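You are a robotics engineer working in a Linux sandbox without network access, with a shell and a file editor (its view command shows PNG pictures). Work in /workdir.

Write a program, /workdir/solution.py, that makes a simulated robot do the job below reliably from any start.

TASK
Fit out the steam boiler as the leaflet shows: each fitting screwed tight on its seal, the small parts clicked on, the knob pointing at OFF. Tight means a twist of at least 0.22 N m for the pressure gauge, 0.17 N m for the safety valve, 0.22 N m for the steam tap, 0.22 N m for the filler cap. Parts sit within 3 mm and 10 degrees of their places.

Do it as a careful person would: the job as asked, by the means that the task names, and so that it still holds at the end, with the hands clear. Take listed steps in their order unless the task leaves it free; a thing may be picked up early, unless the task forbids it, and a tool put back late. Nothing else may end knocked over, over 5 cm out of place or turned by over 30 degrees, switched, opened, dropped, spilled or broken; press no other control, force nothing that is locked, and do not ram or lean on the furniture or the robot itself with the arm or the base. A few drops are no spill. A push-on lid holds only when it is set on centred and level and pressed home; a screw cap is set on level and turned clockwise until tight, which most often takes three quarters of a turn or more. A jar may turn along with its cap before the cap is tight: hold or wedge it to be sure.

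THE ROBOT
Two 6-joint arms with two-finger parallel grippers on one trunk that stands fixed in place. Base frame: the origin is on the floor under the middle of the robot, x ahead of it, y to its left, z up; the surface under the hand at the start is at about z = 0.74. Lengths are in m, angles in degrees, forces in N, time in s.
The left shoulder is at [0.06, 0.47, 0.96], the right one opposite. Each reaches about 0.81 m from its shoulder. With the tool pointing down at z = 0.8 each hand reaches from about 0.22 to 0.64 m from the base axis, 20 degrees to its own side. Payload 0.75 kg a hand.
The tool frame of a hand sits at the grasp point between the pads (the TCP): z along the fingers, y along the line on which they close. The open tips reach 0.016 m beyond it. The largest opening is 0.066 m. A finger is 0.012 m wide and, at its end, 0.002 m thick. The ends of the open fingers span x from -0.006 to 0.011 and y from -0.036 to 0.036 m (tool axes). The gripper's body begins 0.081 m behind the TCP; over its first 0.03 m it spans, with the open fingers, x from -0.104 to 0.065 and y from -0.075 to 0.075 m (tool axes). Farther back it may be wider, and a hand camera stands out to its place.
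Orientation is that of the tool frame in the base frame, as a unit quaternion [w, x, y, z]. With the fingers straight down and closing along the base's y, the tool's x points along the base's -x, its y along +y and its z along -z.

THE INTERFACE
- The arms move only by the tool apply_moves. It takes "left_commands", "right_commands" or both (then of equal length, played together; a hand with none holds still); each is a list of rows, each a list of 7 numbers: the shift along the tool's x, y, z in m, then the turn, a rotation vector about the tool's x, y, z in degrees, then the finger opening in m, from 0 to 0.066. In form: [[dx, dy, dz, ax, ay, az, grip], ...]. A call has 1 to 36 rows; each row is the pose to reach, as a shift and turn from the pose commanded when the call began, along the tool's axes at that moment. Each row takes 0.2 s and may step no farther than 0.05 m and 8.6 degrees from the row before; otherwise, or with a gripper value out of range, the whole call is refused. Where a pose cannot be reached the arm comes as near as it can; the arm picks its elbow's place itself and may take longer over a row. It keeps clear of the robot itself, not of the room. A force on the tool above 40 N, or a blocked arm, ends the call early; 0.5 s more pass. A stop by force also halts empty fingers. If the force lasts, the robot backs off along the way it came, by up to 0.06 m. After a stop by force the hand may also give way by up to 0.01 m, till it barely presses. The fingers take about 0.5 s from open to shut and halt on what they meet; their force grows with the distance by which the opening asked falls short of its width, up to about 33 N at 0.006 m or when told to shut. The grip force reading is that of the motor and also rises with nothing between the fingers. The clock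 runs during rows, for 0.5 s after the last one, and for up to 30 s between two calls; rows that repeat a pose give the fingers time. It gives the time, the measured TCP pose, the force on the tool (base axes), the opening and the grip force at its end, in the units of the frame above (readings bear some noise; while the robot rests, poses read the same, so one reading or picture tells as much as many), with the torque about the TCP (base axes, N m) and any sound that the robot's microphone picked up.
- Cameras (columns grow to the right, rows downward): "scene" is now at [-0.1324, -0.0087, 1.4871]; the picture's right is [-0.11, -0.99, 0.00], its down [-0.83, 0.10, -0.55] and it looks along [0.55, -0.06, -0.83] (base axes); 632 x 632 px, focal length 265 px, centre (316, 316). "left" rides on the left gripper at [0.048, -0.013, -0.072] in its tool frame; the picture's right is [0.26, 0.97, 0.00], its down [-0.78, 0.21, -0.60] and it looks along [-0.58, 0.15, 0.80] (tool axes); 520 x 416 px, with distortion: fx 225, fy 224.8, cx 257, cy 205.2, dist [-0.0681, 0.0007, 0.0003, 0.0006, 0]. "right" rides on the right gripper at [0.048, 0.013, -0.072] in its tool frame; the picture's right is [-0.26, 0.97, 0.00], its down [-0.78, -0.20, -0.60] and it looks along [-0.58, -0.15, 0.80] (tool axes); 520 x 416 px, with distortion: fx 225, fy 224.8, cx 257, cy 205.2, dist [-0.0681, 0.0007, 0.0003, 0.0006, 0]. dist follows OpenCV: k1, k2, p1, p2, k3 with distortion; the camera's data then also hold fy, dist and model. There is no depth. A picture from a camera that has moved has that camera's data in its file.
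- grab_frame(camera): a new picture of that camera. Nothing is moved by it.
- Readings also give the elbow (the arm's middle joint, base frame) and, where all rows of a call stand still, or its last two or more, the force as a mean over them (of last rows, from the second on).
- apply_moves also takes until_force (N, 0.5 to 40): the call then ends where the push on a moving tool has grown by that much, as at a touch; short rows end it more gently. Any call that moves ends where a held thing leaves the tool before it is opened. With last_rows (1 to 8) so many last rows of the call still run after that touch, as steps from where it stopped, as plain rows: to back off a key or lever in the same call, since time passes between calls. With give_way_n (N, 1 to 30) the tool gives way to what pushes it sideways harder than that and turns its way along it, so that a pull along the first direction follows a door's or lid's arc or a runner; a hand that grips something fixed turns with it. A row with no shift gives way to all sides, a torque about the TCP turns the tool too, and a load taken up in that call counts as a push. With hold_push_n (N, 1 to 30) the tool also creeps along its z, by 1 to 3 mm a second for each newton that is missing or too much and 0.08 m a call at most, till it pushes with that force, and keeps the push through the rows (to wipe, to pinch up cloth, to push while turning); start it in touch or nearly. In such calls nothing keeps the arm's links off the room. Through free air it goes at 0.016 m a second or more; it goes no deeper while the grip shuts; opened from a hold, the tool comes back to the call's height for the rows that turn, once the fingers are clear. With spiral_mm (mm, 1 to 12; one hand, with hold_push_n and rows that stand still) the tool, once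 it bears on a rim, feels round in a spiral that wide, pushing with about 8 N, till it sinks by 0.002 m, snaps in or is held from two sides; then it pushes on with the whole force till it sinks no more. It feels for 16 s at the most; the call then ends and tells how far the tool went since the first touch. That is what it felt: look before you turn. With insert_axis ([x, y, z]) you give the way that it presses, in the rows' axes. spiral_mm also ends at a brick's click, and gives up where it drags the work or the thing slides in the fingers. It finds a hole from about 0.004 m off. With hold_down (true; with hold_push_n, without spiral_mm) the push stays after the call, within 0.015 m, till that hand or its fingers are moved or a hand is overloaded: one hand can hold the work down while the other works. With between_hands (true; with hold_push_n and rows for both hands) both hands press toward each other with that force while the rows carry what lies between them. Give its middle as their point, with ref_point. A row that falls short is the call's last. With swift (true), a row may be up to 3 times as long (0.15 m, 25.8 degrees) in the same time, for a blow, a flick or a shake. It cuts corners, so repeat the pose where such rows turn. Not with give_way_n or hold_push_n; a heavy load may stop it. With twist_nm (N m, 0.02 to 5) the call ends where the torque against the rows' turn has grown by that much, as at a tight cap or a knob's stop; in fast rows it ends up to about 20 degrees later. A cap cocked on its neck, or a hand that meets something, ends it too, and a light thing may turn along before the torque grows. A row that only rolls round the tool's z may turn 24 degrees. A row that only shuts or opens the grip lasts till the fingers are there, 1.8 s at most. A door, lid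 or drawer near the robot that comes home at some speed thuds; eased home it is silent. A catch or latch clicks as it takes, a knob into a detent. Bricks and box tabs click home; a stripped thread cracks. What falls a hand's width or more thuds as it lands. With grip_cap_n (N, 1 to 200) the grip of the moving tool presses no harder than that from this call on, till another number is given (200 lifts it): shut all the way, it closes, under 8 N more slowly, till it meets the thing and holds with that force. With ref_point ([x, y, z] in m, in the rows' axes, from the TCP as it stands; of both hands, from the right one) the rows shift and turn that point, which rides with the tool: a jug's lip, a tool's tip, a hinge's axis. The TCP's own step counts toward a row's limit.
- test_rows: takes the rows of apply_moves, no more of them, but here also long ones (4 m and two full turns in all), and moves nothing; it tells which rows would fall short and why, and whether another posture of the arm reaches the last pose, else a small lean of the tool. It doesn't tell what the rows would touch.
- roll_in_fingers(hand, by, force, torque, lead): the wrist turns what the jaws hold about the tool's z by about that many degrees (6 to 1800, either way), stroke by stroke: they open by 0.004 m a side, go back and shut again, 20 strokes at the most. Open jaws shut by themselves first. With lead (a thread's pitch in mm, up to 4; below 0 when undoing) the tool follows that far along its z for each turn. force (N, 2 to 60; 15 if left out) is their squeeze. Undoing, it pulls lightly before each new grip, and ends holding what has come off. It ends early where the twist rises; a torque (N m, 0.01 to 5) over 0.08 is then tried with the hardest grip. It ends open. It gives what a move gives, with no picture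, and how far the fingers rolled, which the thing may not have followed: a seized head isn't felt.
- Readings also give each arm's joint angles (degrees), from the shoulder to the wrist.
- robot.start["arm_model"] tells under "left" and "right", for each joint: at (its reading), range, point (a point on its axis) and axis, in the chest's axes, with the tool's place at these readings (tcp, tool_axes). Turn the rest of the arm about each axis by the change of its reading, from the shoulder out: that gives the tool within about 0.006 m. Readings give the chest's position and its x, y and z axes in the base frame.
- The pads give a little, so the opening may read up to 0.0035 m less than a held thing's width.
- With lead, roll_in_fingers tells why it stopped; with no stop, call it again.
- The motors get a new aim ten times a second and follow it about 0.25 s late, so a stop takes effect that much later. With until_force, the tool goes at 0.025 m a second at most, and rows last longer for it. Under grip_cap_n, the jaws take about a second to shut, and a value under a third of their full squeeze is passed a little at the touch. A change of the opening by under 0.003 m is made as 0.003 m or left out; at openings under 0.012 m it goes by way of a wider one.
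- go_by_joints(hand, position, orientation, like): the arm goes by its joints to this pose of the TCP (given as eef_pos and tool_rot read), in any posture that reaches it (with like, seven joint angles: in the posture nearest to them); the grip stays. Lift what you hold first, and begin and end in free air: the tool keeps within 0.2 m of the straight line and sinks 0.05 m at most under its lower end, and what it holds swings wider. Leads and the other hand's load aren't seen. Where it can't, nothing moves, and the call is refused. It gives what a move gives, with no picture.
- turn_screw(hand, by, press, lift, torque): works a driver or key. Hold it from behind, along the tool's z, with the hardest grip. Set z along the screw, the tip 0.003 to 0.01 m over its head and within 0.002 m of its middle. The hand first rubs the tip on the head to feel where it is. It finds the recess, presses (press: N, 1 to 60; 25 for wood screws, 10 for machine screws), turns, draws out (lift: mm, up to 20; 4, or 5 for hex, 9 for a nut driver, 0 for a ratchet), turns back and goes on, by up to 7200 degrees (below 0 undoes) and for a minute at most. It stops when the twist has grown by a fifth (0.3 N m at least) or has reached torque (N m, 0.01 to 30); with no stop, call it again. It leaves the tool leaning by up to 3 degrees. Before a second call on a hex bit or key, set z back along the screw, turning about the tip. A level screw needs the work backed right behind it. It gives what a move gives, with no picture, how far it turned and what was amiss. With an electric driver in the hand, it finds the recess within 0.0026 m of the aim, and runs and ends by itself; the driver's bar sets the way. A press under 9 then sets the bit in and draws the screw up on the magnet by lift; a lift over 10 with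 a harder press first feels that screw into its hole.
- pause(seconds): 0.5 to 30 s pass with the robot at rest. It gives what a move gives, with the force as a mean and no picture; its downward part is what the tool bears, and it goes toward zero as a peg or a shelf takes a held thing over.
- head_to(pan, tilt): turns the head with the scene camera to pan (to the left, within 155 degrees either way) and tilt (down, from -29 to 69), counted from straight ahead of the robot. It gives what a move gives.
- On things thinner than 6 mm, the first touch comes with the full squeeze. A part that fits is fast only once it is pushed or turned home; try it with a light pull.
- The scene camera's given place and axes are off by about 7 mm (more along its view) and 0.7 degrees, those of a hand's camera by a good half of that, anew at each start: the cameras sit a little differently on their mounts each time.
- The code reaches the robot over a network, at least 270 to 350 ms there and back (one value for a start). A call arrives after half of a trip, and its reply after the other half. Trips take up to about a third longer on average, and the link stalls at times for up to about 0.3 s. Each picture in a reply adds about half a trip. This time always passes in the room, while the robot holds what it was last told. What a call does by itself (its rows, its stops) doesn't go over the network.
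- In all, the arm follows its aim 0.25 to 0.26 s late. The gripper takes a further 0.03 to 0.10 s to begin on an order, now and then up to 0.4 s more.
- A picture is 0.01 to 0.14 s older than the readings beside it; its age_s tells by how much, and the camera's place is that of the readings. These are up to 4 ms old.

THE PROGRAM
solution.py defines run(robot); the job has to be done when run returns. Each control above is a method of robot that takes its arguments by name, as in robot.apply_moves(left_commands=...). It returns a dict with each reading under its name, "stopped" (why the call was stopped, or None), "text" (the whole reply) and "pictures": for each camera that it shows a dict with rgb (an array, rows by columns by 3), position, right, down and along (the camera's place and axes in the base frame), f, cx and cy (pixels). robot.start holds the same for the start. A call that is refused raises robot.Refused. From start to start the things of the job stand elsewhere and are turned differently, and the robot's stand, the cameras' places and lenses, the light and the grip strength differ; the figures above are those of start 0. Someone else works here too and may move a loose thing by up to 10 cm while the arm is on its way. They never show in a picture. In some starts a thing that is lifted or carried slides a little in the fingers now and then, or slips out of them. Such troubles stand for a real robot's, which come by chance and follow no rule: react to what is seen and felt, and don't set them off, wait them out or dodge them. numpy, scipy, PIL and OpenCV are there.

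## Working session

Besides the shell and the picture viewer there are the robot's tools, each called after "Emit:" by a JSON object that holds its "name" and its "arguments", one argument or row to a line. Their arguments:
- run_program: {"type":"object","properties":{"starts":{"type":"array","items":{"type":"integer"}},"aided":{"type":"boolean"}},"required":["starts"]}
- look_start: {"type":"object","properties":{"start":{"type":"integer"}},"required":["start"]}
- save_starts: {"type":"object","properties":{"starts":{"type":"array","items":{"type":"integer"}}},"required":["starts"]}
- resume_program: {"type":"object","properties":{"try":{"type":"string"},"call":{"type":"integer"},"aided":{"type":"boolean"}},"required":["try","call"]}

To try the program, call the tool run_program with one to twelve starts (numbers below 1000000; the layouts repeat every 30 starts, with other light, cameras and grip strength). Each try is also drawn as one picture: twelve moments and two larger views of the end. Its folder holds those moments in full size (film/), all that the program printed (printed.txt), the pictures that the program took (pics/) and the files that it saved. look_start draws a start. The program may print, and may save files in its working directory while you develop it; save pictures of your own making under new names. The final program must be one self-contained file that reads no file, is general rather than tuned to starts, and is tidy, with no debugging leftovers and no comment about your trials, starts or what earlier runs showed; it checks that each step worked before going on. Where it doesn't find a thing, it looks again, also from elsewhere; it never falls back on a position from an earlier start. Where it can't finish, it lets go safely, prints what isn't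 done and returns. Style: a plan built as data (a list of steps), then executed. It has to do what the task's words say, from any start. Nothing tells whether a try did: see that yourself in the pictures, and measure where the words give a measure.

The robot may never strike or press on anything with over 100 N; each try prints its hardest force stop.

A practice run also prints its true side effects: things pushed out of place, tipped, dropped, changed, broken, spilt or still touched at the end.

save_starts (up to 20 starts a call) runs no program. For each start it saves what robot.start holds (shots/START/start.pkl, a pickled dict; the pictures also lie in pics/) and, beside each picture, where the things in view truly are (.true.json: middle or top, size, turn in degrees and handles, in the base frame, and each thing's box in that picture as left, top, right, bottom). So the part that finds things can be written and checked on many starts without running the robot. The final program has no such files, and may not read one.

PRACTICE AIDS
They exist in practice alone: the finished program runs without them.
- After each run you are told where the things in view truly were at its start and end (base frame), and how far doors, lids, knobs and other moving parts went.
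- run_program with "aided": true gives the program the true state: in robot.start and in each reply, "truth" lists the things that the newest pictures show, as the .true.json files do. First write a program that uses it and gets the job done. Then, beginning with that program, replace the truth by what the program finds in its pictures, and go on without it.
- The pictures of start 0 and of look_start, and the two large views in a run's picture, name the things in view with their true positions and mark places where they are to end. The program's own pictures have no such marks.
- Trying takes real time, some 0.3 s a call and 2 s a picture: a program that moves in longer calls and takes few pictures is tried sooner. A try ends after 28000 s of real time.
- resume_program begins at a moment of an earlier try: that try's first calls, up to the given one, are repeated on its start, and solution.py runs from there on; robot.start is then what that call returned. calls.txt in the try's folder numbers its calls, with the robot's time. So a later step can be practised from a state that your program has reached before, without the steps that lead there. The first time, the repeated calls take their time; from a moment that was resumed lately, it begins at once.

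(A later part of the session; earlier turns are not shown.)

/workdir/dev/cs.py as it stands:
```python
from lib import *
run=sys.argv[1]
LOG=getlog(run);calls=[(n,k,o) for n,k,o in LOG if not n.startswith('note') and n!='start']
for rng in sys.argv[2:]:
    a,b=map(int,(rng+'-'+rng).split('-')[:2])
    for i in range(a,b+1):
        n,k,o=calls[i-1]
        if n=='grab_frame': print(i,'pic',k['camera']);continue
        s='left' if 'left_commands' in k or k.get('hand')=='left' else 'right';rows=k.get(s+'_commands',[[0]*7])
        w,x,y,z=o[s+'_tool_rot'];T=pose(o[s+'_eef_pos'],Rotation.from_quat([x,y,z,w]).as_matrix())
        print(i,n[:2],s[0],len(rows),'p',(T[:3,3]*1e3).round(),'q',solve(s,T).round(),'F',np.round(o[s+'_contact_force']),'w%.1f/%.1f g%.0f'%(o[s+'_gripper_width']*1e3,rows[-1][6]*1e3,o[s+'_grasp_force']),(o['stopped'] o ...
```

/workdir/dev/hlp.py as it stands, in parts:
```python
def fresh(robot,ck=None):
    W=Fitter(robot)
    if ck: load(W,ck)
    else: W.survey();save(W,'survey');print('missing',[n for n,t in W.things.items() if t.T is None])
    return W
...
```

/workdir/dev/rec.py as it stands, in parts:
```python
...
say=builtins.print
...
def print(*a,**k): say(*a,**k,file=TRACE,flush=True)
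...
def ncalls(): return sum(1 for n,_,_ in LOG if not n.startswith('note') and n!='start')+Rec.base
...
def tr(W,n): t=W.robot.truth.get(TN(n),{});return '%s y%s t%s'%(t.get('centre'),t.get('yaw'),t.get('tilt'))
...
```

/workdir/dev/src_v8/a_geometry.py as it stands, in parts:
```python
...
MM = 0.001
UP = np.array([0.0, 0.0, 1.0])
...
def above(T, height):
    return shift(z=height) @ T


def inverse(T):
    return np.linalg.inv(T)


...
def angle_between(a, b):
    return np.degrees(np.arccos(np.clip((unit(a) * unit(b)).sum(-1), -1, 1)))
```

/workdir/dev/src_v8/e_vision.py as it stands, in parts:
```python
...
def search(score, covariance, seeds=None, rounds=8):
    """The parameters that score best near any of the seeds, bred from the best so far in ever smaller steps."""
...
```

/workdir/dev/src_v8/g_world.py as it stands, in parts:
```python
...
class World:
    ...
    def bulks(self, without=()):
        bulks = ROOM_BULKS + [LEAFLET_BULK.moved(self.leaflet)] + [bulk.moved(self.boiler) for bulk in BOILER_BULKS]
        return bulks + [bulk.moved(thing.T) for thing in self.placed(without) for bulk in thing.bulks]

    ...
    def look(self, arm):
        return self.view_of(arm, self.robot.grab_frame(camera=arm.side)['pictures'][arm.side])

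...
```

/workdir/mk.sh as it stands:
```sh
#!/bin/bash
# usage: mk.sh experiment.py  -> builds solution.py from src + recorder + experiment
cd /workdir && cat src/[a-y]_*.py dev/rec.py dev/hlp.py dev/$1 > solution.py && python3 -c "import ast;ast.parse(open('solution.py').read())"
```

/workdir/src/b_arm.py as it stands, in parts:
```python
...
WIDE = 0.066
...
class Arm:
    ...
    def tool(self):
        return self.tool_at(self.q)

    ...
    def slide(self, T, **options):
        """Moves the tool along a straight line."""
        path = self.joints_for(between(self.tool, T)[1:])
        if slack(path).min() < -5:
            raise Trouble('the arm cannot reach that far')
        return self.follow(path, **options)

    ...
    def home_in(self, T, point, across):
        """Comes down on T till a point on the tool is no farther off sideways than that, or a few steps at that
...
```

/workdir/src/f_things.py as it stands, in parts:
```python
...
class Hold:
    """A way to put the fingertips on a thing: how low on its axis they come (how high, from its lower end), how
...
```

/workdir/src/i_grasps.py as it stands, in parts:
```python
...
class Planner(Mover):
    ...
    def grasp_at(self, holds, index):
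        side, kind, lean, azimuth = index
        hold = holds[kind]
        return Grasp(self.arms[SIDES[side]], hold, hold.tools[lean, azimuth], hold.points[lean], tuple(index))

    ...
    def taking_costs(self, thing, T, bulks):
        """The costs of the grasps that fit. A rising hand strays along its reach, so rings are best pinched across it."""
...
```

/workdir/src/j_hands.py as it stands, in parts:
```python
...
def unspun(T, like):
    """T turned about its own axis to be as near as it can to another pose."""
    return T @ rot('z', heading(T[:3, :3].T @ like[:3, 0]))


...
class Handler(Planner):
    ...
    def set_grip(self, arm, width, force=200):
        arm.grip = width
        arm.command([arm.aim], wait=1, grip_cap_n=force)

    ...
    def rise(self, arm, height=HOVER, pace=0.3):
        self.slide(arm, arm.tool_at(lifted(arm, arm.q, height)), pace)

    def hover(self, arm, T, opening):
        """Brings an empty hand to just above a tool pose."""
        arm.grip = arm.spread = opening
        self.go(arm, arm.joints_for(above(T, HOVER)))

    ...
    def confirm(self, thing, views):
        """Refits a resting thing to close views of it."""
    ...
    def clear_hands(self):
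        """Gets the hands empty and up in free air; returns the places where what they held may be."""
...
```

Emit:
{"name": "run_program", "arguments": {
  "starts": [37,60,61,64,65,69,70,71,74,76,78,79],
  "aided": true
}}

```text
start 37: the program ran to its end; ended at 788 s after 455 calls; force stops 0; side effects: none; picture: runs/074_start37/film.png
truly, at the start (base frame, m): blue seal middle [0.441, 0.448, 0.764], turned -54.0 degrees; red seal middle [0.482, 0.391, 0.764], turned -54.0 degrees; green seal middle [0.502, 0.492, 0.764], turned -54.0 degrees; black seal middle [0.543, 0.435, 0.764], turned -54.0 degrees; strainer middle [0.309, 0.444, 0.759], turned -17.0 degrees; pressure gauge middle [0.49, -0.227, 0.772], turned 36.0 degrees; safety valve middle [0.326, 0.063, 0.753], turned -97.0 degrees; steam tap middle [0.277, -0.228, 0.751], turned 92.0 degrees; filler cap middle [0.64, -0.113, 0.763], turned -146.0 degrees; red handwheel middle [0.393, -0.296, 0.748], turned -108.0 degrees; green lamp lens middle [0.572, 0.279, 0.748], turned -122.0 degrees; heat knob middle [0.275, -0.036, 0.75], turned -177.0 degrees; blue outlet stopper middle [0.47, -0.334, 0.75], turned -109.0 degrees; stopper stand middle [0.305, -0.105, 0.75], turned -90.0 degrees; fitting board middle [0.484, -0.169, 0.75], turned -90.0 degrees; seal board middle [0.494, 0.443, 0.754], turned -54.0 degrees
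truly, at the end (base frame, m): blue seal middle [0.496, 0.205, 0.847], turned 174.0 degrees; red seal middle [0.495, 0.105, 0.847], turned 116.0 degrees; green seal middle [0.496, 0.004, 0.847], turned 111.0 degrees; black seal middle [0.402, 0.205, 0.847], turned 179.0 degrees; strainer middle [0.309, 0.444, 0.759], turned -17.0 degrees; pressure gauge middle [0.49, -0.227, 0.772], turned 36.0 degrees; safety valve middle [0.326, 0.063, 0.753], turned -97.0 degrees; steam tap middle [0.277, -0.228, 0.751], turned 92.0 degrees; filler cap middle [0.64, -0.113, 0.763], turned -146.0 degrees; red handwheel middle [0.393, -0.296, 0.748], turned -108.0 degrees; heat knob middle [0.275, -0.036, 0.75], turned -177.0 degrees; blue outlet stopper middle [0.47, -0.334, 0.75], turned -109.0 degrees; seal board middle [0.496, 0.444, 0.754], turned -55.0 degrees; fitting board middle [0.484, -0.169, 0.75], turned -90.0 degrees; stopper stand middle [0.305, -0.105, 0.75], turned -90.0 degrees
END t788 cpu 63 c455 black seal +1; green seal +1

start 60: the program ran to its end; ended at 790 s after 470 calls; force stops 0; side effects: none; picture: runs/074_start60/film.png
truly, at the start (base frame, m): blue seal middle [0.454, 0.379, 0.764], turned -118.0 degrees; red seal middle [0.421, 0.317, 0.764], turned -118.0 degrees; green seal middle [0.52, 0.344, 0.764], turned -118.0 degrees; black seal middle [0.488, 0.282, 0.764], turned -118.0 degrees; strainer middle [0.291, 0.23, 0.759], turned 105.0 degrees; pressure gauge middle [0.568, -0.437, 0.762], turned 49.0 degrees; safety valve middle [0.642, -0.298, 0.753], turned 118.0 degrees; steam tap middle [0.306, -0.402, 0.751], turned 27.0 degrees; filler cap middle [0.57, -0.311, 0.773], turned 96.0 degrees; red handwheel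 middle [0.374, -0.261, 0.748], turned -95.0 degrees; green lamp lens middle [0.317, -0.007, 0.748], turned -40.0 degrees; heat knob middle [0.69, -0.182, 0.75], turned -176.0 degrees; blue outlet stopper middle [0.388, -0.466, 0.75], turned -123.0 degrees; stopper stand middle [0.305, -0.205, 0.75], turned -90.0 degrees; seal board middle [0.473, 0.329, 0.754], turned -118.0 degrees; fitting board middle [0.5, -0.305, 0.75], turned -90.0 degrees
truly, at the end (base frame, m): blue seal middle [0.495, 0.105, 0.847], turned 57.0 degrees; red seal middle [0.494, 0.005, 0.847], turned 59.0 degrees; green seal middle [0.5, -0.094, 0.859], turned 133.0 degrees; black seal middle [0.404, 0.105, 0.847], turned -176.0 degrees; strainer middle [0.291, 0.23, 0.759], turned 105.0 degrees; pressure gauge middle [0.568, -0.437, 0.762], turned 49.0 degrees; safety valve middle [0.642, -0.298, 0.753], turned 118.0 degrees; steam tap middle [0.306, -0.402, 0.751], turned 27.0 degrees; filler cap middle [0.57, -0.311, 0.773], turned 96.0 degrees; red handwheel middle [0.374, -0.261, 0.748], turned -95.0 degrees; red lamp lens middle [0.598, 0.043, 0.748], turned 179.0 degrees; green lamp lens middle [0.317, -0.007, 0.748], turned -40.0 degrees; heat knob middle [0.69, -0.182, 0.75], turned -176.0 degrees; blue outlet stopper middle [0.388, -0.466, 0.75], turned -123.0 degrees; seal board middle [0.474, 0.328, 0.754], turned -118.0 degrees; stopper stand middle [0.305, -0.205, 0.75], turned -90.0 degrees
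END t790 cpu 71 c470 green seal FAILED

start 61: the program ran to its end; ended at 1010 s after 596 calls; force stops 0; side effects: none; picture: runs/074_start61/film.png
truly, at the start (base frame, m): black seal middle [0.584, 0.378, 0.764], turned -89.0 degrees; strainer middle [0.413, 0.493, 0.759], turned 38.0 degrees; pressure gauge middle [0.33, -0.059, 0.762], turned 100.0 degrees; safety valve middle [0.553, -0.322, 0.762], turned -156.0 degrees; filler cap middle [0.459, -0.173, 0.763], turned 165.0 degrees; red handwheel middle [0.369, 0.024, 0.748], turned -173.0 degrees; red lamp lens middle [0.399, 0.274, 0.748], turned -76.0 degrees; green lamp lens middle [0.341, 0.134, 0.748], turned -123.0 degrees; heat knob middle [0.592, -0.402, 0.75], turned -164.0 degrees; blue outlet stopper middle [0.361, -0.346, 0.75], turned -136.0 degrees; stopper stand middle [0.355, -0.155, 0.75], turned -90.0 degrees
truly, at the end (base frame, m): blue seal middle [0.544, 0.155, 0.847], turned 39.0 degrees; red seal middle [0.545, 0.059, 0.859], turned -33.0 degrees; green seal middle [0.545, -0.044, 0.847], turned -102.0 degrees; black seal middle [0.452, 0.155, 0.847], turned -180.0 degrees; strainer middle [0.413, 0.493, 0.759], turned 38.0 degrees; pressure gauge middle [0.33, -0.059, 0.762], turned 100.0 degrees; safety valve middle [0.553, -0.322, 0.762], turned -156.0 degrees; steam tap middle [0.631, -0.042, 0.751], turned 135.0 degrees; filler cap middle [0.459, -0.173, 0.763], turned 165.0 degrees; red handwheel middle [0.369, 0.024, 0.748], turned -173.0 degrees; red lamp lens middle [0.399, 0.274, 0.748], turned -76.0 degrees; green lamp lens middle [0.341, 0.134, 0.748], turned -123.0 degrees; heat knob middle [0.592, -0.402, 0.75], turned -164.0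 degrees; blue outlet stopper middle [0.361, -0.346, 0.75], turned -136.0 degrees; stopper stand middle [0.355, -0.155, 0.75], turned -90.0 degrees; seal board middle [0.549, 0.411, 0.754], turned -88.0 degrees
END t1010 cpu 84 c596 black seal +3; red seal FAILED

start 64: the program ran to its end; ended at 856 s after 495 calls; force stops 0; side effects: none; picture: runs/074_start64/film.png
truly, at the start (base frame, m): blue seal middle [0.508, 0.372, 0.764], turned -58.0 degrees; red seal middle [0.545, 0.313, 0.764], turned -58.0 degrees; green seal middle [0.571, 0.413, 0.764], turned -58.0 degrees; black seal middle [0.609, 0.353, 0.764], turned -58.0 degrees; strainer middle [0.352, 0.346, 0.759], turned 160.0 degrees; safety valve middle [0.307, -0.347, 0.753], turned 113.0 degrees; steam tap middle [0.301, -0.278, 0.751], turned -166.0 degrees; filler cap middle [0.648, -0.114, 0.763], turned 159.0 degrees; red handwheel middle [0.414, -0.27, 0.748], turned 94.0 degrees; green lamp lens middle [0.324, 0.14, 0.748], turned -124.0 degrees; heat knob middle [0.337, -0.037, 0.75], turned -26.0 degrees; blue outlet stopper middle [0.516, -0.12, 0.75], turned -1.0 degrees; stopper stand middle [0.355, -0.155, 0.75], turned -90.0 degrees; seal board middle [0.56, 0.364, 0.754], turned -58.0 degrees
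truly, at the end (base frame, m): blue seal middle [0.545, 0.155, 0.847], turned 77.0 degrees; red seal middle [0.545, 0.055, 0.847], turned -61.0 degrees; green seal middle [0.574, 0.414, 0.764], turned -51.0 degrees; black seal middle [0.61, 0.355, 0.764], turned -58.0 degrees; strainer middle [0.352, 0.346, 0.759], turned 160.0 degrees; pressure gauge middle [0.621, 0.038, 0.762], turned 136.0 degrees; safety valve middle [0.307, -0.347, 0.753], turned 113.0 degrees; steam tap middle [0.301, -0.278, 0.751], turned -166.0 degrees; filler cap middle [0.648, -0.114, 0.763], turned 159.0 degrees; red handwheel middle [0.414, -0.27, 0.748], turned 94.0 degrees; red lamp lens middle [0.642, 0.129, 0.748], turned 6.0 degrees; green lamp lens middle [0.324, 0.14, 0.748], turned -124.0 degrees; heat knob middle [0.337, -0.037, 0.75], turned -26.0 degrees; blue outlet stopper middle [0.516, -0.12, 0.75], turned -1.0 degrees; seal board middle [0.562, 0.366, 0.754], turned -58.0 degrees; stopper stand middle [0.355, -0.155, 0.75], turned -90.0 degrees
END t856 cpu 70 c495 black seal FAILED; green seal FAILED

start 65: the program ran to its end; ended at 942 s after 566 calls; force stops 0; side effects: none; picture: runs/074_start65/film.png
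truly, at the start (base frame, m): blue seal middle [0.488, 0.408, 0.764], turned -101.0 degrees; red seal middle [0.475, 0.34, 0.764], turned -101.0 degrees; green seal middle [0.562, 0.394, 0.764], turned -101.0 degrees; black seal middle [0.549, 0.326, 0.764], turned -101.0 degrees; strainer middle [0.343, 0.398, 0.759], turned -115.0 degrees; pressure gauge middle [0.604, -0.074, 0.762], turned -105.0 degrees; safety valve middle [0.354, -0.378, 0.753], turned -91.0 degrees; steam tap middle [0.525, -0.177, 0.751], turned 84.0 degrees; filler cap middle [0.359, -0.439, 0.763], turned -54.0 degrees; red handwheel middle [0.306, -0.247, 0.748], turned 153.0 degrees; red lamp lens middle [0.296, 0.169, 0.748], turned 131.0 degrees; heat knob middle [0.724, -0.221, 0.75], turned 177.0 degrees; blue outlet stopper middle [0.383, -0.137, 0.75], turned 97.0 degrees; stopper stand middle [0.305, -0.155, 0.75], turned -90.0 degrees; fitting board middle [0.439, -0.294, 0.75], turned -81.0 degrees; seal board middle [0.521, 0.366, 0.754], turned -101.0 degrees
truly, at the end (base frame, m): blue seal middle [0.495, 0.156, 0.847], turned 83.0 degrees; red seal middle [0.494, 0.055, 0.847], turned 70.0 degrees; green seal middle [0.565, 0.391, 0.764], turned -104.0 degrees; black seal middle [0.402, 0.155, 0.847], turned 175.0 degrees; strainer middle [0.343, 0.398, 0.759], turned -115.0 degrees; pressure gauge middle [0.604, -0.074, 0.762], turned -105.0 degrees; safety valve middle [0.354, -0.378, 0.753], turned -91.0 degrees; steam tap middle [0.525, -0.177, 0.751], turned 84.0 degrees; filler cap middle [0.359, -0.439, 0.763], turned -54.0 degrees; red handwheel middle [0.306, -0.247, 0.748], turned 153.0 degrees; red lamp lens middle [0.296, 0.169, 0.748], turned 131.0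 degrees; green lamp lens middle [0.558, 0.152, 0.748], turned 33.0 degrees; heat knob middle [0.724, -0.221, 0.75], turned 177.0 degrees; blue outlet stopper middle [0.383, -0.137, 0.75], turned 97.0 degrees; fitting board middle [0.439, -0.294, 0.75], turned -81.0 degrees; seal board middle [0.523, 0.365, 0.754], turned -102.0 degrees
END t942 cpu 73 c566 black seal +1; green seal FAILED

start 69: the program ran to its end; ended at 870 s after 496 calls; force stops 0; side effects: none; picture: runs/074_start69/film.png
truly, at the start (base frame, m): red seal middle [0.525, 0.375, 0.764], turned -107.0 degrees; black seal middle [0.597, 0.353, 0.764], turned -107.0 degrees; strainer middle [0.372, 0.312, 0.759], turned 167.0 degrees; pressure gauge middle [0.661, -0.211, 0.762], turned -45.0 degrees; safety valve middle [0.371, -0.292, 0.753], turned 14.0 degrees; steam tap middle [0.643, -0.147, 0.751], turned -45.0 degrees; filler cap middle [0.45, -0.418, 0.763], turned -107.0 degrees; red handwheel middle [0.421, -0.223, 0.748], turned 87.0 degrees; red lamp lens middle [0.307, 0.256, 0.748], turned 25.0 degrees; green lamp lens middle [0.352, 0.105, 0.748], turned -60.0 degrees; heat knob middle [0.636, -0.382, 0.75], turned -34.0 degrees; blue outlet stopper middle [0.379, -0.095, 0.75], turned -140.0 degrees; stopper stand middle [0.355, -0.155, 0.75], turned -90.0 degrees; seal board middle [0.574, 0.397, 0.754], turned -107.0 degrees; fitting board middle [0.55, -0.255, 0.75], turned -90.0 degrees
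truly, at the end (base frame, m): blue seal middle [0.545, 0.155, 0.847], turned -146.0 degrees; red seal middle [0.545, 0.055, 0.847], turned 169.0 degrees; green seal middle [0.546, -0.045, 0.847], turned -79.0 degrees; black seal middle [0.452, 0.156, 0.847], turned -178.0 degrees; strainer middle [0.372, 0.312, 0.759], turned 167.0 degrees; pressure gauge middle [0.661, -0.211, 0.762], turned -45.0 degrees; safety valve middle [0.371, -0.292, 0.753], turned 14.0 degrees; steam tap middle [0.643, -0.147, 0.751], turned -45.0 degrees; filler cap middle [0.45, -0.418, 0.763], turned -107.0 degrees; red handwheel middle [0.421, -0.223, 0.748], turned 87.0 degrees; red lamp lens middle [0.307, 0.256, 0.748], turned 25.0 degrees; green lamp lens middle [0.352, 0.105, 0.748], turned -60.0 degrees; heat knob middle [0.636, -0.382, 0.75], turned -34.0 degrees; blue outlet stopper middle [0.379, -0.095, 0.75], turned -140.0 degrees; stopper stand middle [0.355, -0.155, 0.75], turned -90.0 degrees; seal board middle [0.574, 0.397, 0.754], turned -107.0 degrees
END t870 cpu 61 c496 green seal +3

start 70: the program ran to its end; ended at 644 s after 394 calls; force stops 0; side effects: none; picture: runs/074_start70/film.png
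truly, at the start (base frame, m): red seal middle [0.502, 0.353, 0.764], turned -61.0 degrees; green seal middle [0.534, 0.45, 0.764], turned -61.0 degrees; black seal middle [0.568, 0.389, 0.764], turned -61.0 degrees; strainer middle [0.369, 0.337, 0.759], turned -24.0 degrees; pressure gauge middle [0.592, 0.012, 0.762], turned -103.0 degrees; safety valve middle [0.572, -0.233, 0.752], turned 31.0 degrees; steam tap middle [0.469, -0.135, 0.751], turned -77.0 degrees; filler cap middle [0.573, -0.137, 0.763], turned 34.0 degrees; red handwheel middle [0.374, -0.155, 0.748], turned 66.0 degrees; green lamp lens middle [0.27, 0.321, 0.748], turned -57.0 degrees; heat knob middle [0.311, -0.331, 0.75], turned -123.0 degrees; blue outlet stopper middle [0.301, -0.256, 0.75], turned -141.0 degrees; stopper stand middle [0.305, -0.155, 0.75], turned -90.0 degrees; seal board middle [0.52, 0.403, 0.754], turned -61.0 degrees; fitting board middle [0.476, -0.292, 0.75], turned -78.0 degrees; leaflet middle [0.754, 0.072, 0.873], turned -87.0 degrees
truly, at the end (base frame, m): blue seal middle [0.494, 0.155, 0.847], turned 35.0 degrees; red seal middle [0.494, 0.055, 0.847], turned 117.0 degrees; green seal middle [0.495, -0.044, 0.847], turned -68.0 degrees; black seal middle [0.403, 0.155, 0.847], turned -175.0 degrees; strainer middle [0.369, 0.337, 0.759], turned -24.0 degrees; pressure gauge middle [0.592, 0.012, 0.762], turned -103.0 degrees; safety valve middle [0.572, -0.233, 0.752], turned 31.0 degrees; steam tap middle [0.469, -0.135, 0.751], turned -77.0 degrees; filler cap middle [0.573, -0.137, 0.763], turned 34.0 degrees; red handwheel middle [0.374, -0.155, 0.748], turned 66.0 degrees; red lamp lens middle [0.597, 0.178, 0.748], turned 93.0 degrees;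 green lamp lens middle [0.27, 0.321, 0.748], turned -57.0 degrees; heat knob middle [0.311, -0.331, 0.75], turned -123.0 degrees; blue outlet stopper middle [0.301, -0.256, 0.75], turned -141.0 degrees; seal board middle [0.52, 0.403, 0.754], turned -61.0 degrees; fitting board middle [0.476, -0.292, 0.75], turned -78.0 degrees
END t644 cpu 62 c394 black seal +1; green seal +1

start 71: the program ran to its end; ended at 1061 s after 518 calls; force stops 0; side effects: none; picture: runs/074_start71/film.png
truly, at the start (base frame, m): blue seal middle [0.332, 0.28, 0.764], turned -68.0 degrees; red seal middle [0.358, 0.215, 0.764], turned -68.0 degrees; green seal middle [0.401, 0.308, 0.764], turned -68.0 degrees; black seal middle [0.428, 0.243, 0.764], turned -68.0 degrees; strainer middle [0.606, 0.095, 0.759], turned -137.0 degrees; pressure gauge middle [0.291, -0.201, 0.762], turned 163.0 degrees; safety valve middle [0.649, -0.309, 0.752], turned 117.0 degrees; steam tap middle [0.602, -0.109, 0.751], turned 167.0 degrees; filler cap middle [0.499, -0.331, 0.773], turned -127.0 degrees; red handwheel middle [0.298, -0.054, 0.748], turned -152.0 degrees; red lamp lens middle [0.329, 0.086, 0.748], turned -65.0 degrees; green lamp lens middle [0.287, 0.066, 0.748], turned 62.0 degrees; heat knob middle [0.331, -0.369, 0.75], turned -18.0 degrees; blue outlet stopper middle [0.318, -0.441, 0.75], turned -138.0 degrees; stopper stand middle [0.305, -0.305, 0.75], turned -90.0 degrees; seal board middle [0.382, 0.262, 0.754], turned -68.0 degrees
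truly, at the end (base frame, m): blue seal middle [0.332, 0.28, 0.764], turned -68.0 degrees; green seal middle [0.402, 0.307, 0.764], turned -68.0 degrees; black seal middle [0.403, 0.005, 0.847], turned 64.0 degrees; strainer middle [0.606, 0.095, 0.759], turned -137.0 degrees; pressure gauge middle [0.291, -0.201, 0.762], turned 163.0 degrees; safety valve middle [0.649, -0.309, 0.752], turned 117.0 degrees; steam tap middle [0.602, -0.109, 0.751], turned 167.0 degrees; filler cap middle [0.499, -0.331, 0.773], turned -127.0 degrees; red handwheel middle [0.298, -0.054, 0.748], turned -152.0 degrees; red lamp lens middle [0.329, 0.086, 0.748], turned -65.0 degrees; green lamp lens middle [0.287, 0.066, 0.748], turned 62.0 degrees; heat knob middle [0.331, -0.369, 0.75], turned -18.0 degrees; blue outlet stopper middle [0.318, -0.441, 0.75], turned -138.0 degrees; stopper stand middle [0.305, -0.305, 0.75], turned -90.0 degrees; fitting board middle [0.488, -0.421, 0.75], turned -67.0 degrees; seal board middle [0.382, 0.262, 0.754], turned -68.0 degrees
END t1061 cpu 143 c518 black seal +1; green seal FAILED; red seal FAILED

start 74: the program ran to its end; ended at 827 s after 504 calls; force stops 0; side effects: none; picture: runs/074_start74/film.png
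truly, at the start (base frame, m): blue seal middle [0.483, 0.463, 0.764], turned -63.0 degrees; red seal middle [0.515, 0.4, 0.764], turned -63.0 degrees; green seal middle [0.55, 0.497, 0.764], turned -63.0 degrees; black seal middle [0.582, 0.434, 0.764], turned -63.0 degrees; strainer middle [0.305, 0.284, 0.759], turned 25.0 degrees; pressure gauge middle [0.594, -0.116, 0.772], turned -124.0 degrees; safety valve middle [0.4, -0.085, 0.752], turned -14.0 degrees; steam tap middle [0.44, -0.318, 0.751], turned -168.0 degrees; filler cap middle [0.6, 0.007, 0.763], turned 81.0 degrees; red handwheel middle [0.315, -0.243, 0.748], turned 25.0 degrees; red lamp lens middle [0.449, 0.318, 0.748], turned 90.0 degrees; heat knob middle [0.285, -0.033, 0.75], turned 53.0 degrees; blue outlet stopper middle [0.377, -0.059, 0.75], turned -77.0 degrees; stopper stand middle [0.305, -0.105, 0.75], turned -90.0 degrees; fitting board middle [0.526, -0.185, 0.75], turned -86.0 degrees; seal board middle [0.535, 0.45, 0.754], turned -63.0 degrees
truly, at the end (base frame, m): blue seal middle [0.495, 0.205, 0.847], turned -177.0 degrees; red seal middle [0.495, 0.106, 0.847], turned 124.0 degrees; green seal middle [0.496, 0.005, 0.847], turned -163.0 degrees; black seal middle [0.404, 0.205, 0.847], turned -178.0 degrees; strainer middle [0.305, 0.284, 0.759], turned 25.0 degrees; pressure gauge middle [0.594, -0.116, 0.772], turned -124.0 degrees; safety valve middle [0.4, -0.085, 0.752], turned -14.0 degrees; steam tap middle [0.44, -0.318, 0.751], turned -168.0 degrees; filler cap middle [0.6, 0.007, 0.763], turned 81.0 degrees; red handwheel middle [0.315, -0.243, 0.748], turned 25.0 degrees; red lamp lens middle [0.449, 0.318, 0.748], turned 90.0 degrees; green lamp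 lens middle [0.601, 0.176, 0.748], turned 128.0 degrees; heat knob middle [0.285, -0.033, 0.75], turned 53.0 degrees; blue outlet stopper middle [0.377, -0.059, 0.75], turned -77.0 degrees; seal board middle [0.533, 0.45, 0.754], turned -63.0 degrees; stopper stand middle [0.305, -0.105, 0.75], turned -90.0 degrees
END t827 cpu 60 c504 green seal +2

start 76: the program ran to its end; ended at 824 s after 493 calls; force stops 0; side effects: none; picture: runs/074_start76/film.png
truly, at the start (base frame, m): blue seal middle [0.472, 0.359, 0.764], turned -99.0 degrees; red seal middle [0.461, 0.289, 0.764], turned -99.0 degrees; green seal middle [0.546, 0.347, 0.764], turned -99.0 degrees; black seal middle [0.535, 0.278, 0.764], turned -99.0 degrees; strainer middle [0.361, 0.238, 0.759], turned 127.0 degrees; pressure gauge middle [0.437, -0.251, 0.762], turned -163.0 degrees; safety valve middle [0.313, -0.238, 0.753], turned 29.0 degrees; filler cap middle [0.649, -0.16, 0.773], turned 72.0 degrees; red handwheel middle [0.329, 0.016, 0.748], turned 164.0 degrees; red lamp lens middle [0.361, 0.524, 0.748], turned -179.0 degrees; green lamp lens middle [0.663, 0.428, 0.748], turned -5.0 degrees; heat knob middle [0.348, -0.323, 0.75], turned -92.0 degrees; blue outlet stopper middle [0.374, 0.117, 0.75], turned 136.0 degrees; stopper stand middle [0.355, -0.155, 0.75], turned -90.0 degrees; fitting board middle [0.594, -0.232, 0.75], turned -91.0 degrees; seal board middle [0.506, 0.318, 0.754], turned -99.0 degrees
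truly, at the end (base frame, m): blue seal middle [0.544, 0.155, 0.847], turned 29.0 degrees; red seal middle [0.545, 0.054, 0.847], turned 9.0 degrees; green seal middle [0.545, -0.046, 0.847], turned -108.0 degrees; black seal middle [0.453, 0.155, 0.847], turned 180.0 degrees; strainer middle [0.361, 0.238, 0.759], turned 127.0 degrees; pressure gauge middle [0.437, -0.251, 0.762], turned -163.0 degrees; safety valve middle [0.313, -0.238, 0.753], turned 29.0 degrees; filler cap middle [0.649, -0.16, 0.773], turned 72.0 degrees; red handwheel middle [0.329, 0.016, 0.748], turned 164.0 degrees; red lamp lens middle [0.361, 0.524, 0.748], turned -179.0 degrees; green lamp lens middle [0.663, 0.428, 0.748], turned -5.0 degrees; heat knob middle [0.348, -0.323, 0.75], turned -92.0 degrees; blue outlet stopper middle [0.374, 0.117, 0.75], turned 136.0 degrees; seal board middle [0.504, 0.318, 0.754], turned -99.0 degrees; stopper stand middle [0.355, -0.155, 0.75], turned -90.0 degrees
END t824 cpu 68 c493 green seal +2

start 78: the program ran to its end; ended at 1109 s after 608 calls; force stops 0; side effects: none; picture: runs/074_start78/film.png
truly, at the start (base frame, m): blue seal middle [0.505, 0.262, 0.764], turned -88.0 degrees; red seal middle [0.508, 0.192, 0.764], turned -88.0 degrees; green seal middle [0.58, 0.265, 0.764], turned -88.0 degrees; black seal middle [0.583, 0.195, 0.764], turned -88.0 degrees; strainer middle [0.569, 0.416, 0.759], turned 15.0 degrees; pressure gauge middle [0.646, -0.15, 0.762], turned 100.0 degrees; safety valve middle [0.677, -0.371, 0.753], turned 173.0 degrees; steam tap middle [0.38, -0.545, 0.751], turned -77.0 degrees; filler cap middle [0.618, -0.483, 0.768], turned -130.0 degrees; red handwheel middle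 [0.35, -0.213, 0.748], turned -151.0 degrees; red lamp lens middle [0.349, 0.289, 0.748], turned -160.0 degrees; green lamp lens middle [0.591, 0.09, 0.748], turned 150.0 degrees; heat knob middle [0.34, -0.402, 0.75], turned 17.0 degrees; blue outlet stopper middle [0.552, -0.564, 0.75], turned 7.0 degrees; seal board middle [0.547, 0.229, 0.754], turned -88.0 degrees; stopper stand middle [0.355, -0.305, 0.75], turned -90.0 degrees
truly, at the end (base frame, m): blue seal middle [0.505, 0.263, 0.764], turned -88.0 degrees; red seal middle [0.508, 0.193, 0.764], turned -88.0 degrees; green seal middle [0.545, -0.194, 0.847], turned -75.0 degrees; black seal middle [0.453, 0.006, 0.847], turned -108.0 degrees; strainer middle [0.415, 0.356, 0.759], turned 175.0 degrees; pressure gauge middle [0.646, -0.15, 0.762], turned 100.0 degrees; safety valve middle [0.677, -0.371, 0.753], turned 173.0 degrees; steam tap middle [0.38, -0.545, 0.751], turned -77.0 degrees; filler cap middle [0.618, -0.483, 0.768], turned -130.0 degrees; red handwheel middle [0.35, -0.213, 0.748], turned -151.0 degrees; red lamp lens middle [0.349, 0.289, 0.748], turned -160.0 degrees; green lamp lens middle [0.549, 0.36, 0.748], turned -121.0 degrees; heat knob middle [0.34, -0.402, 0.75], turned 17.0 degrees; blue outlet stopper middle [0.552, -0.564, 0.75], turned 7.0 degrees; stopper stand middle [0.355, -0.305, 0.75], turned -90.0 degrees; fitting board middle [0.532, -0.389, 0.75], turned -81.0 degrees
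END t1109 cpu 92 c608 black seal +3; green seal +3

start 79: the program ran to its end; ended at 1026 s after 510 calls; force stops 0; side effects: none; picture: runs/074_start79/film.png
truly, at the start (base frame, m): blue seal middle [0.46, 0.4, 0.764], turned -90.0 degrees; red seal middle [0.46, 0.33, 0.764], turned -90.0 degrees; green seal middle [0.535, 0.4, 0.764], turned -90.0 degrees; black seal middle [0.535, 0.33, 0.764], turned -90.0 degrees; strainer middle [0.348, 0.356, 0.759], turned -2.0 degrees; pressure gauge middle [0.291, 0.05, 0.762], turned -156.0 degrees; safety valve middle [0.629, -0.188, 0.753], turned -87.0 degrees; steam tap middle [0.411, -0.326, 0.754], turned -17.0 degrees; filler cap middle [0.4, -0.199, 0.768], turned -25.0 degrees; red handwheel middle [0.304, -0.227, 0.748], turned -54.0 degrees; red lamp lens middle [0.455, 0.521, 0.748], turned 139.0 degrees; heat knob middle [0.27, -0.366, 0.75], turned 110.0 degrees; blue outlet stopper middle [0.295, 0.17, 0.75], turned -167.0 degrees; stopper stand middle [0.305, -0.155, 0.75], turned -90.0 degrees; seal board middle [0.5, 0.365, 0.754], turned -90.0 degrees; fitting board middle [0.506, -0.269, 0.75], turned -85.0 degrees
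truly, at the end (base frame, m): blue seal middle [0.459, 0.4, 0.764], turned -90.0 degrees; red seal middle [0.494, 0.055, 0.847], turned 93.0 degrees; green seal middle [0.495, -0.044, 0.847], turned -178.0 degrees; black seal middle [0.345, 0.447, 0.742], turned -71.0 degrees; strainer middle [0.348, 0.356, 0.759], turned -2.0 degrees; pressure gauge middle [0.291, 0.05, 0.762], turned -156.0 degrees; safety valve middle [0.629, -0.188, 0.753], turned -87.0 degrees; steam tap middle [0.411, -0.326, 0.754], turned -17.0 degrees; filler cap middle [0.4, -0.199, 0.768], turned -25.0 degrees; red handwheel middle [0.304, -0.227, 0.748], turned -54.0 degrees; red lamp lens middle [0.455, 0.521, 0.748], turned 139.0 degrees; heat knob middle [0.27, -0.366, 0.75], turned 110.0 degrees; blue outlet stopper middle [0.295, 0.17, 0.75], turned -167.0 degrees; seal board middle [0.499, 0.365, 0.754], turned -89.0 degrees; stopper stand middle [0.305, -0.155, 0.75], turned -90.0 degrees; fitting board middle [0.506, -0.269, 0.75], turned -85.0 degrees
END t1026 cpu 152 c510 black seal FAILED; green seal +3
```

```bash
cd /workdir/dev && cat > br.py <<'EOF'
"""br.py RUN [starts] -> brief traces"""
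import sys,glob,re
for f in sorted(glob.glob('/workdir/runs/%s_*/trace.txt'%sys.argv[1])):
    s=f.split('start')[1].split('/')[0]
    if sys.argv[2:] and s not in sys.argv[2:]: continue
    out='#'+s
    for l in open(f):
        l=l.rstrip();w=l.split()
        z=re.search(r', 0\.(\d+)\] y\S+ t(\d+)',l);z='%s/%s'%(z[1].ljust(3,'0'),z[2]) if z else ''
        if not w or w[0] in('ck','sight','sink','missing','turn','strokes','END','FAILED'): continue
        if w[0]=='==': out+='\n '+' '.join(w[1:-2])+':'
        elif w[0]=='take': m=re.search(r'c(\d+) (\w)\w+ hold (\d) lean (\d+)',l);out+=' c%s %s%s@%s'%m.groups()
        elif w[0]=='cradle': out+=' ('+' '.join(x.split('>')[1].split('/')[0]+'/%.0f'%float(x.split('/')[1]) for x in w[1:])+')'
        elif w[0]=='held': out+=' H'
        elif w[0]=='unseen': out+=' U'+z
        elif w[0]=='set': out+=' set'+z
        elif w[0]=='seat': out+=' S'+z
        elif w[0]=='push': out+=' P'+w[4]+'*'*int(w[6])
        elif w[0]=='rub': out+=' rub'
        elif w[0]=='shove': out+=' shove'+z
        elif ', try ' in l: out+=' <%s>'%re.sub(r'the \w+ (seal|lens|cap|valve|tap|gauge|knob|stopper|handwheel) ?','',l.split(': ',1)[1])[:38]
        else: out+=' |'+l[:50]
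    print(re.sub(r'\n ready [\w ]+:(?=\n)','',out))
EOF
python br.py 074
```

```text
#37
 black seal: c51 l0@0 (49.9/0) U764/0 <has stayed where it was> c77 l0@0 (49.9/0) H S872/1 P0.5 S847/0
 green seal: c143 l0@30 (28.5/2 28.5/0) U764/0 <has stayed where it was> c185 l0@30 (28.5/4 28.5/2 28.5/1) H S860/14 P0.9 S847/0
 red seal: c300 l0@15 (26.4/6) H S863/1 P-0.1 S847/0
 blue seal: c379 l0@0 (22.9/10) H S863/3 P0.9 S847/0
#60
 black seal: c49 l0@1 (51.1/8 50.0/1) H S853/10 P0.3 S847/0
 green seal: c132 l0@44 (29.6/9 28.5/0) U764/0 <has stayed where it was> c165 l0@44 (28.9/4 28.1/1) H S860/33 <is not on its stud> P-3.4 S859/48 <is not down on its seat> c265 r0@19 (31.1/9) U859/58 <has stayed where it was>
 red seal: c287 l0@30 (26.3/9) H S863/1 P8.5 S855/19 P-0.7 S847/0
 blue seal: c390 l0@15 (22.6/4) H S863/1 P-0.1 S847/0
#61
 black seal: c52 l0@7 (50.0/0) U764/0 <has stayed where it was> c83 l0@7 (50.0/0) U764/0 <has stayed where it was> c113 l0@7 (50.0/0) U764/0 <has stayed where it was> c140 l0@7 (49.2/8 50.0/2 50.7/3 50.3/2 50.3/0) H S872/1 P0.7 S847/1
 green seal: c241 l0@44 (28.5/2) H S847/0 P0.6 S847/0
 red seal: c307 l0@30 (24.4/31 26.3/6) H |!! 339 ['left hand out of reach, approached as far <the left arm was stopped: out of reach> set742/0 c358 l1@30 U780/1 <is not where it was> c378 l1@30 H <does not come into line> set742/180 c473 l1@30 H S859/122 <is not on its stud>
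 blue seal: c517 l0@16 (22.9/6) H S863/3 P0.4 S847/0
#64
 black seal: c49 l0@7 (50.1/0) U764/0 <has stayed where it was> c80 l0@7 (50.1/0) U764/0 <has stayed where it was> c107 l0@7 (50.1/0) U764/0 <has stayed where it was> c132 l0@7 (50.1/0) U764/0 <has stayed where it was>
 green seal: c152 l0@45 (28.3/2 29.3/4 29.5/4 28.5/0) U764/0 <has stayed where it was> c199 l0@45 (27.6/31 27.8/32 28.9/0) U764/0 <has stayed where it was> c260 l0@45 (29.4/5 28.5/0) U764/0 <has stayed where it was> c295 l0@45 (28.5/3 28.1/32 28.9/3 28.7/0) U764/0 <has stayed where it was>
 red seal: c346 l0@30 (26.3/9) H S863/0 P-0.2 S847/0
 blue seal: c418 l0@15 (23.1/7) H S864/2 P-0.5 S847/0
#65
 black seal: c53 l0@0 (50.8/9 50.5/6 50.2/2 50.2/0) U764/0 <has stayed where it was> c107 l0@0 (50.2/0) H S860/5 P-0.1 S847/0
 green seal: c180 l0@37 (29.4/11 28.4/0) U764/0 <has stayed where it was> c220 l0@37 (29.4/10 28.4/0) U764/0 <has stayed where it was> c256 l0@37 (29.4/10 28.4/0) U764/0 <has stayed where it was> c296 l0@37 (29.4/11 28.4/0) U764/0 <has stayed where it was>
 red seal: c328 l0@23 (26.2/11) H S863/1 P6.7 S854/13 P3.4 S850/10 P-0.7 S847/0
 blue seal: c459 l0@0 (23.0/11) H S863/2 P-2.0 S847/1
#69
 black seal: c51 l0@7 (51.0/9 50.0/0) H S872/0 P0.9 S847/1
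 green seal: c141 l0@45 (28.6/2 27.9/30 28.6/2 28.6/0) U764/0 <has stayed where it was> c193 l0@45 (28.6/2 28.2/7 28.6/1) H <sits badly in the hand> <the arm cannot reach that far> set742/0 c246 l1@45 H S847/0 P1.7 S847/0
 red seal: c309 l0@30 (26.2/8) H S863/5 P0.1 S847/0
 blue seal: c384 l0@15 (22.4/4) H S863/11 P0.2 S847/0
#70
 black seal: c50 l0@0 (49.9/0) U764/0 <has stayed where it was> c77 l0@0 (48.9/0) H S852/6 P-0.1 S847/0
 green seal: c156 l0@37 (28.3/2) U764/0 <has stayed where it was> c182 l0@37 (28.1/0) H S854/11 P1.7 S847/0
 red seal: c248 l0@23 (26.3/9) H S863/1 P0.5 S847/0
 blue seal: c318 l0@8 (22.4/5) H S864/4 P0.4 S847/1
#71
 black seal: c50 l0@15 (50.8/9 49.3/32 50.4/0) H |!! 91 ['left hand out of reach, approached as far  <the left arm was stopped: out of reach> set742/0 c110 l1@15 H S854/14 P0.3 S847/0
 green seal: c194 l0@7 (29.6/8 28.6/0) U764/0 <has stayed where it was> c234 l0@7 (29.6/6 28.6/0) U764/0 <has stayed where it was> c271 l0@7 (29.4/6 28.6/0) U764/0 <has stayed where it was> c315 l0@7 (29.6/5 28.8/0) U764/0 <has stayed where it was>
 red seal: c344 l0@45 (25.6/4) H S852/67 <is not on its stud> c392 r1@43 H U860/73 <is not seen in the hand> <is nowhere to be seen>
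#74
 black seal: c52 l0@0 (50.9/8 50.8/4 49.7/0) H S872/0 P-0.0 S847/1
 green seal: c141 l0@30 (27.7/26 29.3/5 28.4/0) U764/0 <has stayed where it was> c193 l0@30 (29.2/8 28.1/27 28.3/1) H <sits badly in the hand> set860/27 P0.1 S847/0
 red seal: c324 l0@15 (26.3/8) H S862/0 P-0.7 S847/0
 blue seal: c403 l0@0 (22.5/4) H S862/3 P0.9 S847/0
#76
 black seal: c62 l0@7 (50.9/9 50.2/1) H S872/0 P-0.5 S847/0
 green seal: c180 l0@45 (29.6/9 28.5/0) U764/0 <has stayed where it was> c215 l0@45 (29.6/10 28.5/0) U764/0 <has stayed where it was> c246 l0@45 (28.1/32 28.1/0) H S847/0 P0.2 S847/0
 red seal: c331 l0@30 (25.5/4) H S863/1 P-0.5 S847/0
 blue seal: c412 l0@15 (23.2/9) H S863/3 P-0.5 S847/0
#78
 black seal: c49 l0@22 (51.0/9 49.6/30 50.7/3 50.3/2 50.7/1) U764/0 <has stayed where it was> c110 l0@22 (50.0/3 49.6/8 51.0/4 50.7/2 50.7/0) U764/0 <has stayed where it was> c178 l0@22 (51.0/5 49.0/30 51.0/4 50.7/2 50.0/0) H <sits badly in the hand> set867/17 P1.1 S847/0
 green seal: c294 l0@14 (28.6/3 29.2/6 29.6/4 28.6/0) U764/0 <has stayed where it was> c360 l0@0 H set759/0 c389 l0@30 H set748/0 c415 l0@0 <is not where it was> c426 l0@14 (28.2/2 29.2/4 29.2/4 28.2/0) U764/0 <has stayed where it was> c481 l0@14 (29.2/3 29.2/3 28.6/1) H set742/0 c529 r1@15 H S847/0 P1.0 S847/0
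#79
 black seal: c64 l0@1 (50.0/0) U805/6 <is not where it was> set742/0 <is nowhere to be seen>
 green seal: c167 l0@37 (27.5/31 29.2/9 28.6/32 28.6/0) U764/0 <has stayed where it was> c220 l0@37 (27.2/30 27.9/30 27.9/5 28.9/0) U764/0 <has stayed where it was> c278 l0@37 (28.9/8 28.6/2 29.2/8 28.2/0) U764/0 <has stayed where it was> c332 l0@37 (27.9/32 28.6/2 28.9/2) H S863/1 P0.2 S847/0
 red seal: c430 l0@23 (25.5/4) H S863/4 P-0.5 S847/0
```

```bash
cd /workdir && cat > dev/e32.py <<'EOF'
def main(robot):
    W=fresh(robot);rng=np.random.default_rng(int(abs(robot.start['left_eef_pos'][0])*1e4));arm=W.arms['left'];res=[]
    for name in ('green seal','black seal'):
        th=W.things[name];R=th.shape.corners[:,0].max()/MM;t0=robot.time
        while robot.time<t0+230:
            less,pace,leans=rng.choice([3.5,6]),rng.choice([.35,1.]),[(0,15),(30,45)][rng.integers(2) if name[0]=='g' else 0]
            th.holds=[Hold(-8.5,2*R-less,10.5,leans=leans,loose=99)];c=W.taking_costs(th,th.T,W.bulks([th]));c[1]=np.inf
            if np.isinf(c.min()): t0-=10;continue
            g=W.grasp_at(th.holds,np.unravel_index(c.argmin(),c.shape));hold=g.hold;planned=th.T;views=[]
            try:
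                W.hover(arm,planned@g.tool,min(WIDE,(2*R+12)*MM))
                for height in (0.016,0.008):
                    views.append(W.look(arm));W.confirm(th,views);target=unspun(th.T,planned)@g.tool;W.slide(arm,above(target,height),0.1)
                t=robot.truth[name]
                if t['tilt']>3 or abs(t['centre'][2]-.764)>.0015: print('askew',tr(W,name));break
                arm.home_in(target,g.point,.6*MM);W.set_grip(arm,hold.width);w0=(arm.width*1e3,arm.squeeze);start=arm.tool
                arm.held,arm.grasp,arm.in_hand=th,g,inverse(arm.tool)@th.T;n=ncalls()
                W.rise(arm,pace=pace);n=ncalls()-n;W.look(arm);t=robot.truth[name];up=(arm.tool[2,3]-start[2,3])*1e3;z=(t['centre'][2]-.764)*1e3
                print(name[:3],'c%d less %.1f pace %.2f lean %.0f  %.1f/%.0f -> %.1f/%.0f calls %d'%(ncalls(),less,pace,angle_between(start[:3,2],-UP),*w0,arm.width*1e3,arm.squeeze,n),'STAYED' if z<10 else 'slid %.0f'%(up-z),'tilt',t['tilt'],'board',robot.truth['seal board']['centre'][2])
                res.append('-+'[z>=10])
                if z>=10:
                    W.slide(arm,above(start,.012),.15);arm.home_in(above(start,max(0,up-z-1)*MM),g.point,.5*MM)
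                arm.held=None;W.set_grip(arm,(2*R+8)*MM)
                if z>=10: W.rise(arm)
            except Trouble as t: print('TROUBLE',t);arm.held=None;W.clear_hands()
        W.clear_hands();res.append(' ')
    say(''.join(res))
EOF
sed -i "s/'-+'\[z>=10\]/'-+'[int(z>=10)]/" dev/e32.py; ./mk.sh e32.py; cd dev; python cs.py 074_start61 330-340; python cs.py 074_start71 84-92
```

```text
330 ap l 2 p [510. 379. 775.] q [-25.  37.  99.  43.  49.  73.] F [-8.  3.  4.] w28.5/28.8 g0 
331 ap l 2 p [511. 379. 775.] q [-25.  37.  99.  44.  49.  73.] F [-5.  2.  6.] w26.3/24.8 g6 
332 ap l 2 p [510. 379. 776.] q [-25.  37.  99.  43.  49.  74.] F [ 7. -3. -8.] w26.3/24.8 g5 
333 ap l 2 p [511. 378. 777.] q [-25.  37.  99.  43.  49.  74.] F [  2.  -0. -10.] w26.3/24.8 g5 
334 ap l 2 p [510. 379. 780.] q [-25.  37.  99.  43.  50.  74.] F [-1.  1. -9.] w26.3/24.8 g5 
335 ap l 2 p [511. 379. 783.] q [-25.  36.  99.  43.  50.  74.] F [ 2. -1. -8.] w26.3/24.8 g6 
336 ap l 9 p [510. 378. 822.] q [-25.  31.  99.  40.  54.  78.] F [ 1.  0. -9.] w26.3/24.8 g5 
337 pic left
338 go l 1 p [509. 378. 822.] q [-25.  31.  99.  40.  54.  78.] F [-2.  1. -2.] w26.3/0.0 g6 
339 ap l 32 p [543.  78. 902.] q [-40.  41.  61.   3.  52. 175.] F [-17.  15.   0.] w26.3/24.8 g6 
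340 ap l 1 p [543.  76. 904.] q [-40.  41.  61.   3.  52. 175.] F [-15.  13.  -3.] w26.3/24.8 g5 
84 ap l 2 p [431. 244. 773.] q [-34.  42.  84.   6.  69.  25.] F [ 3. -2. -8.] w50.4/49.9 g0 
85 ap l 2 p [431. 244. 775.] q [-34.  42.  84.   6.  70.  25.] F [-1.  1. -9.] w50.4/49.9 g0 
86 ap l 2 p [434. 244. 780.] q [-34.  41.  84.   6.  70.  25.] F [ 7. -4. -7.] w50.4/49.9 g0 
87 ap l 9 p [436. 242. 822.] q [-34.  37.  83.   6.  75.  26.] F [ 2. -1. -8.] w50.4/49.9 g0 
88 pic left
89 go l 1 p [435. 242. 822.] q [-34.  37.  83.   6.  75.  26.] F [-2.  1. -2.] w50.4/0.0 g0 
90 ap l 36 p [434. 112. 948.] q [-45.  33.  63.   3.  83. 116.] F [-1.  2.  2.] w50.4/49.9 g0 
91 ap l 19 p [404.  20. 911.] q [-53.  38.  63.   1.  68. 175.] F [-7. 12.  1.] w50.4/49.9 g0 
92 ap l 1 p [406.  20. 911.] q [-53.  38.  63.   1.  67. 175.] F [ 0. -1. -1.] w50.4/49.9 g0 
```

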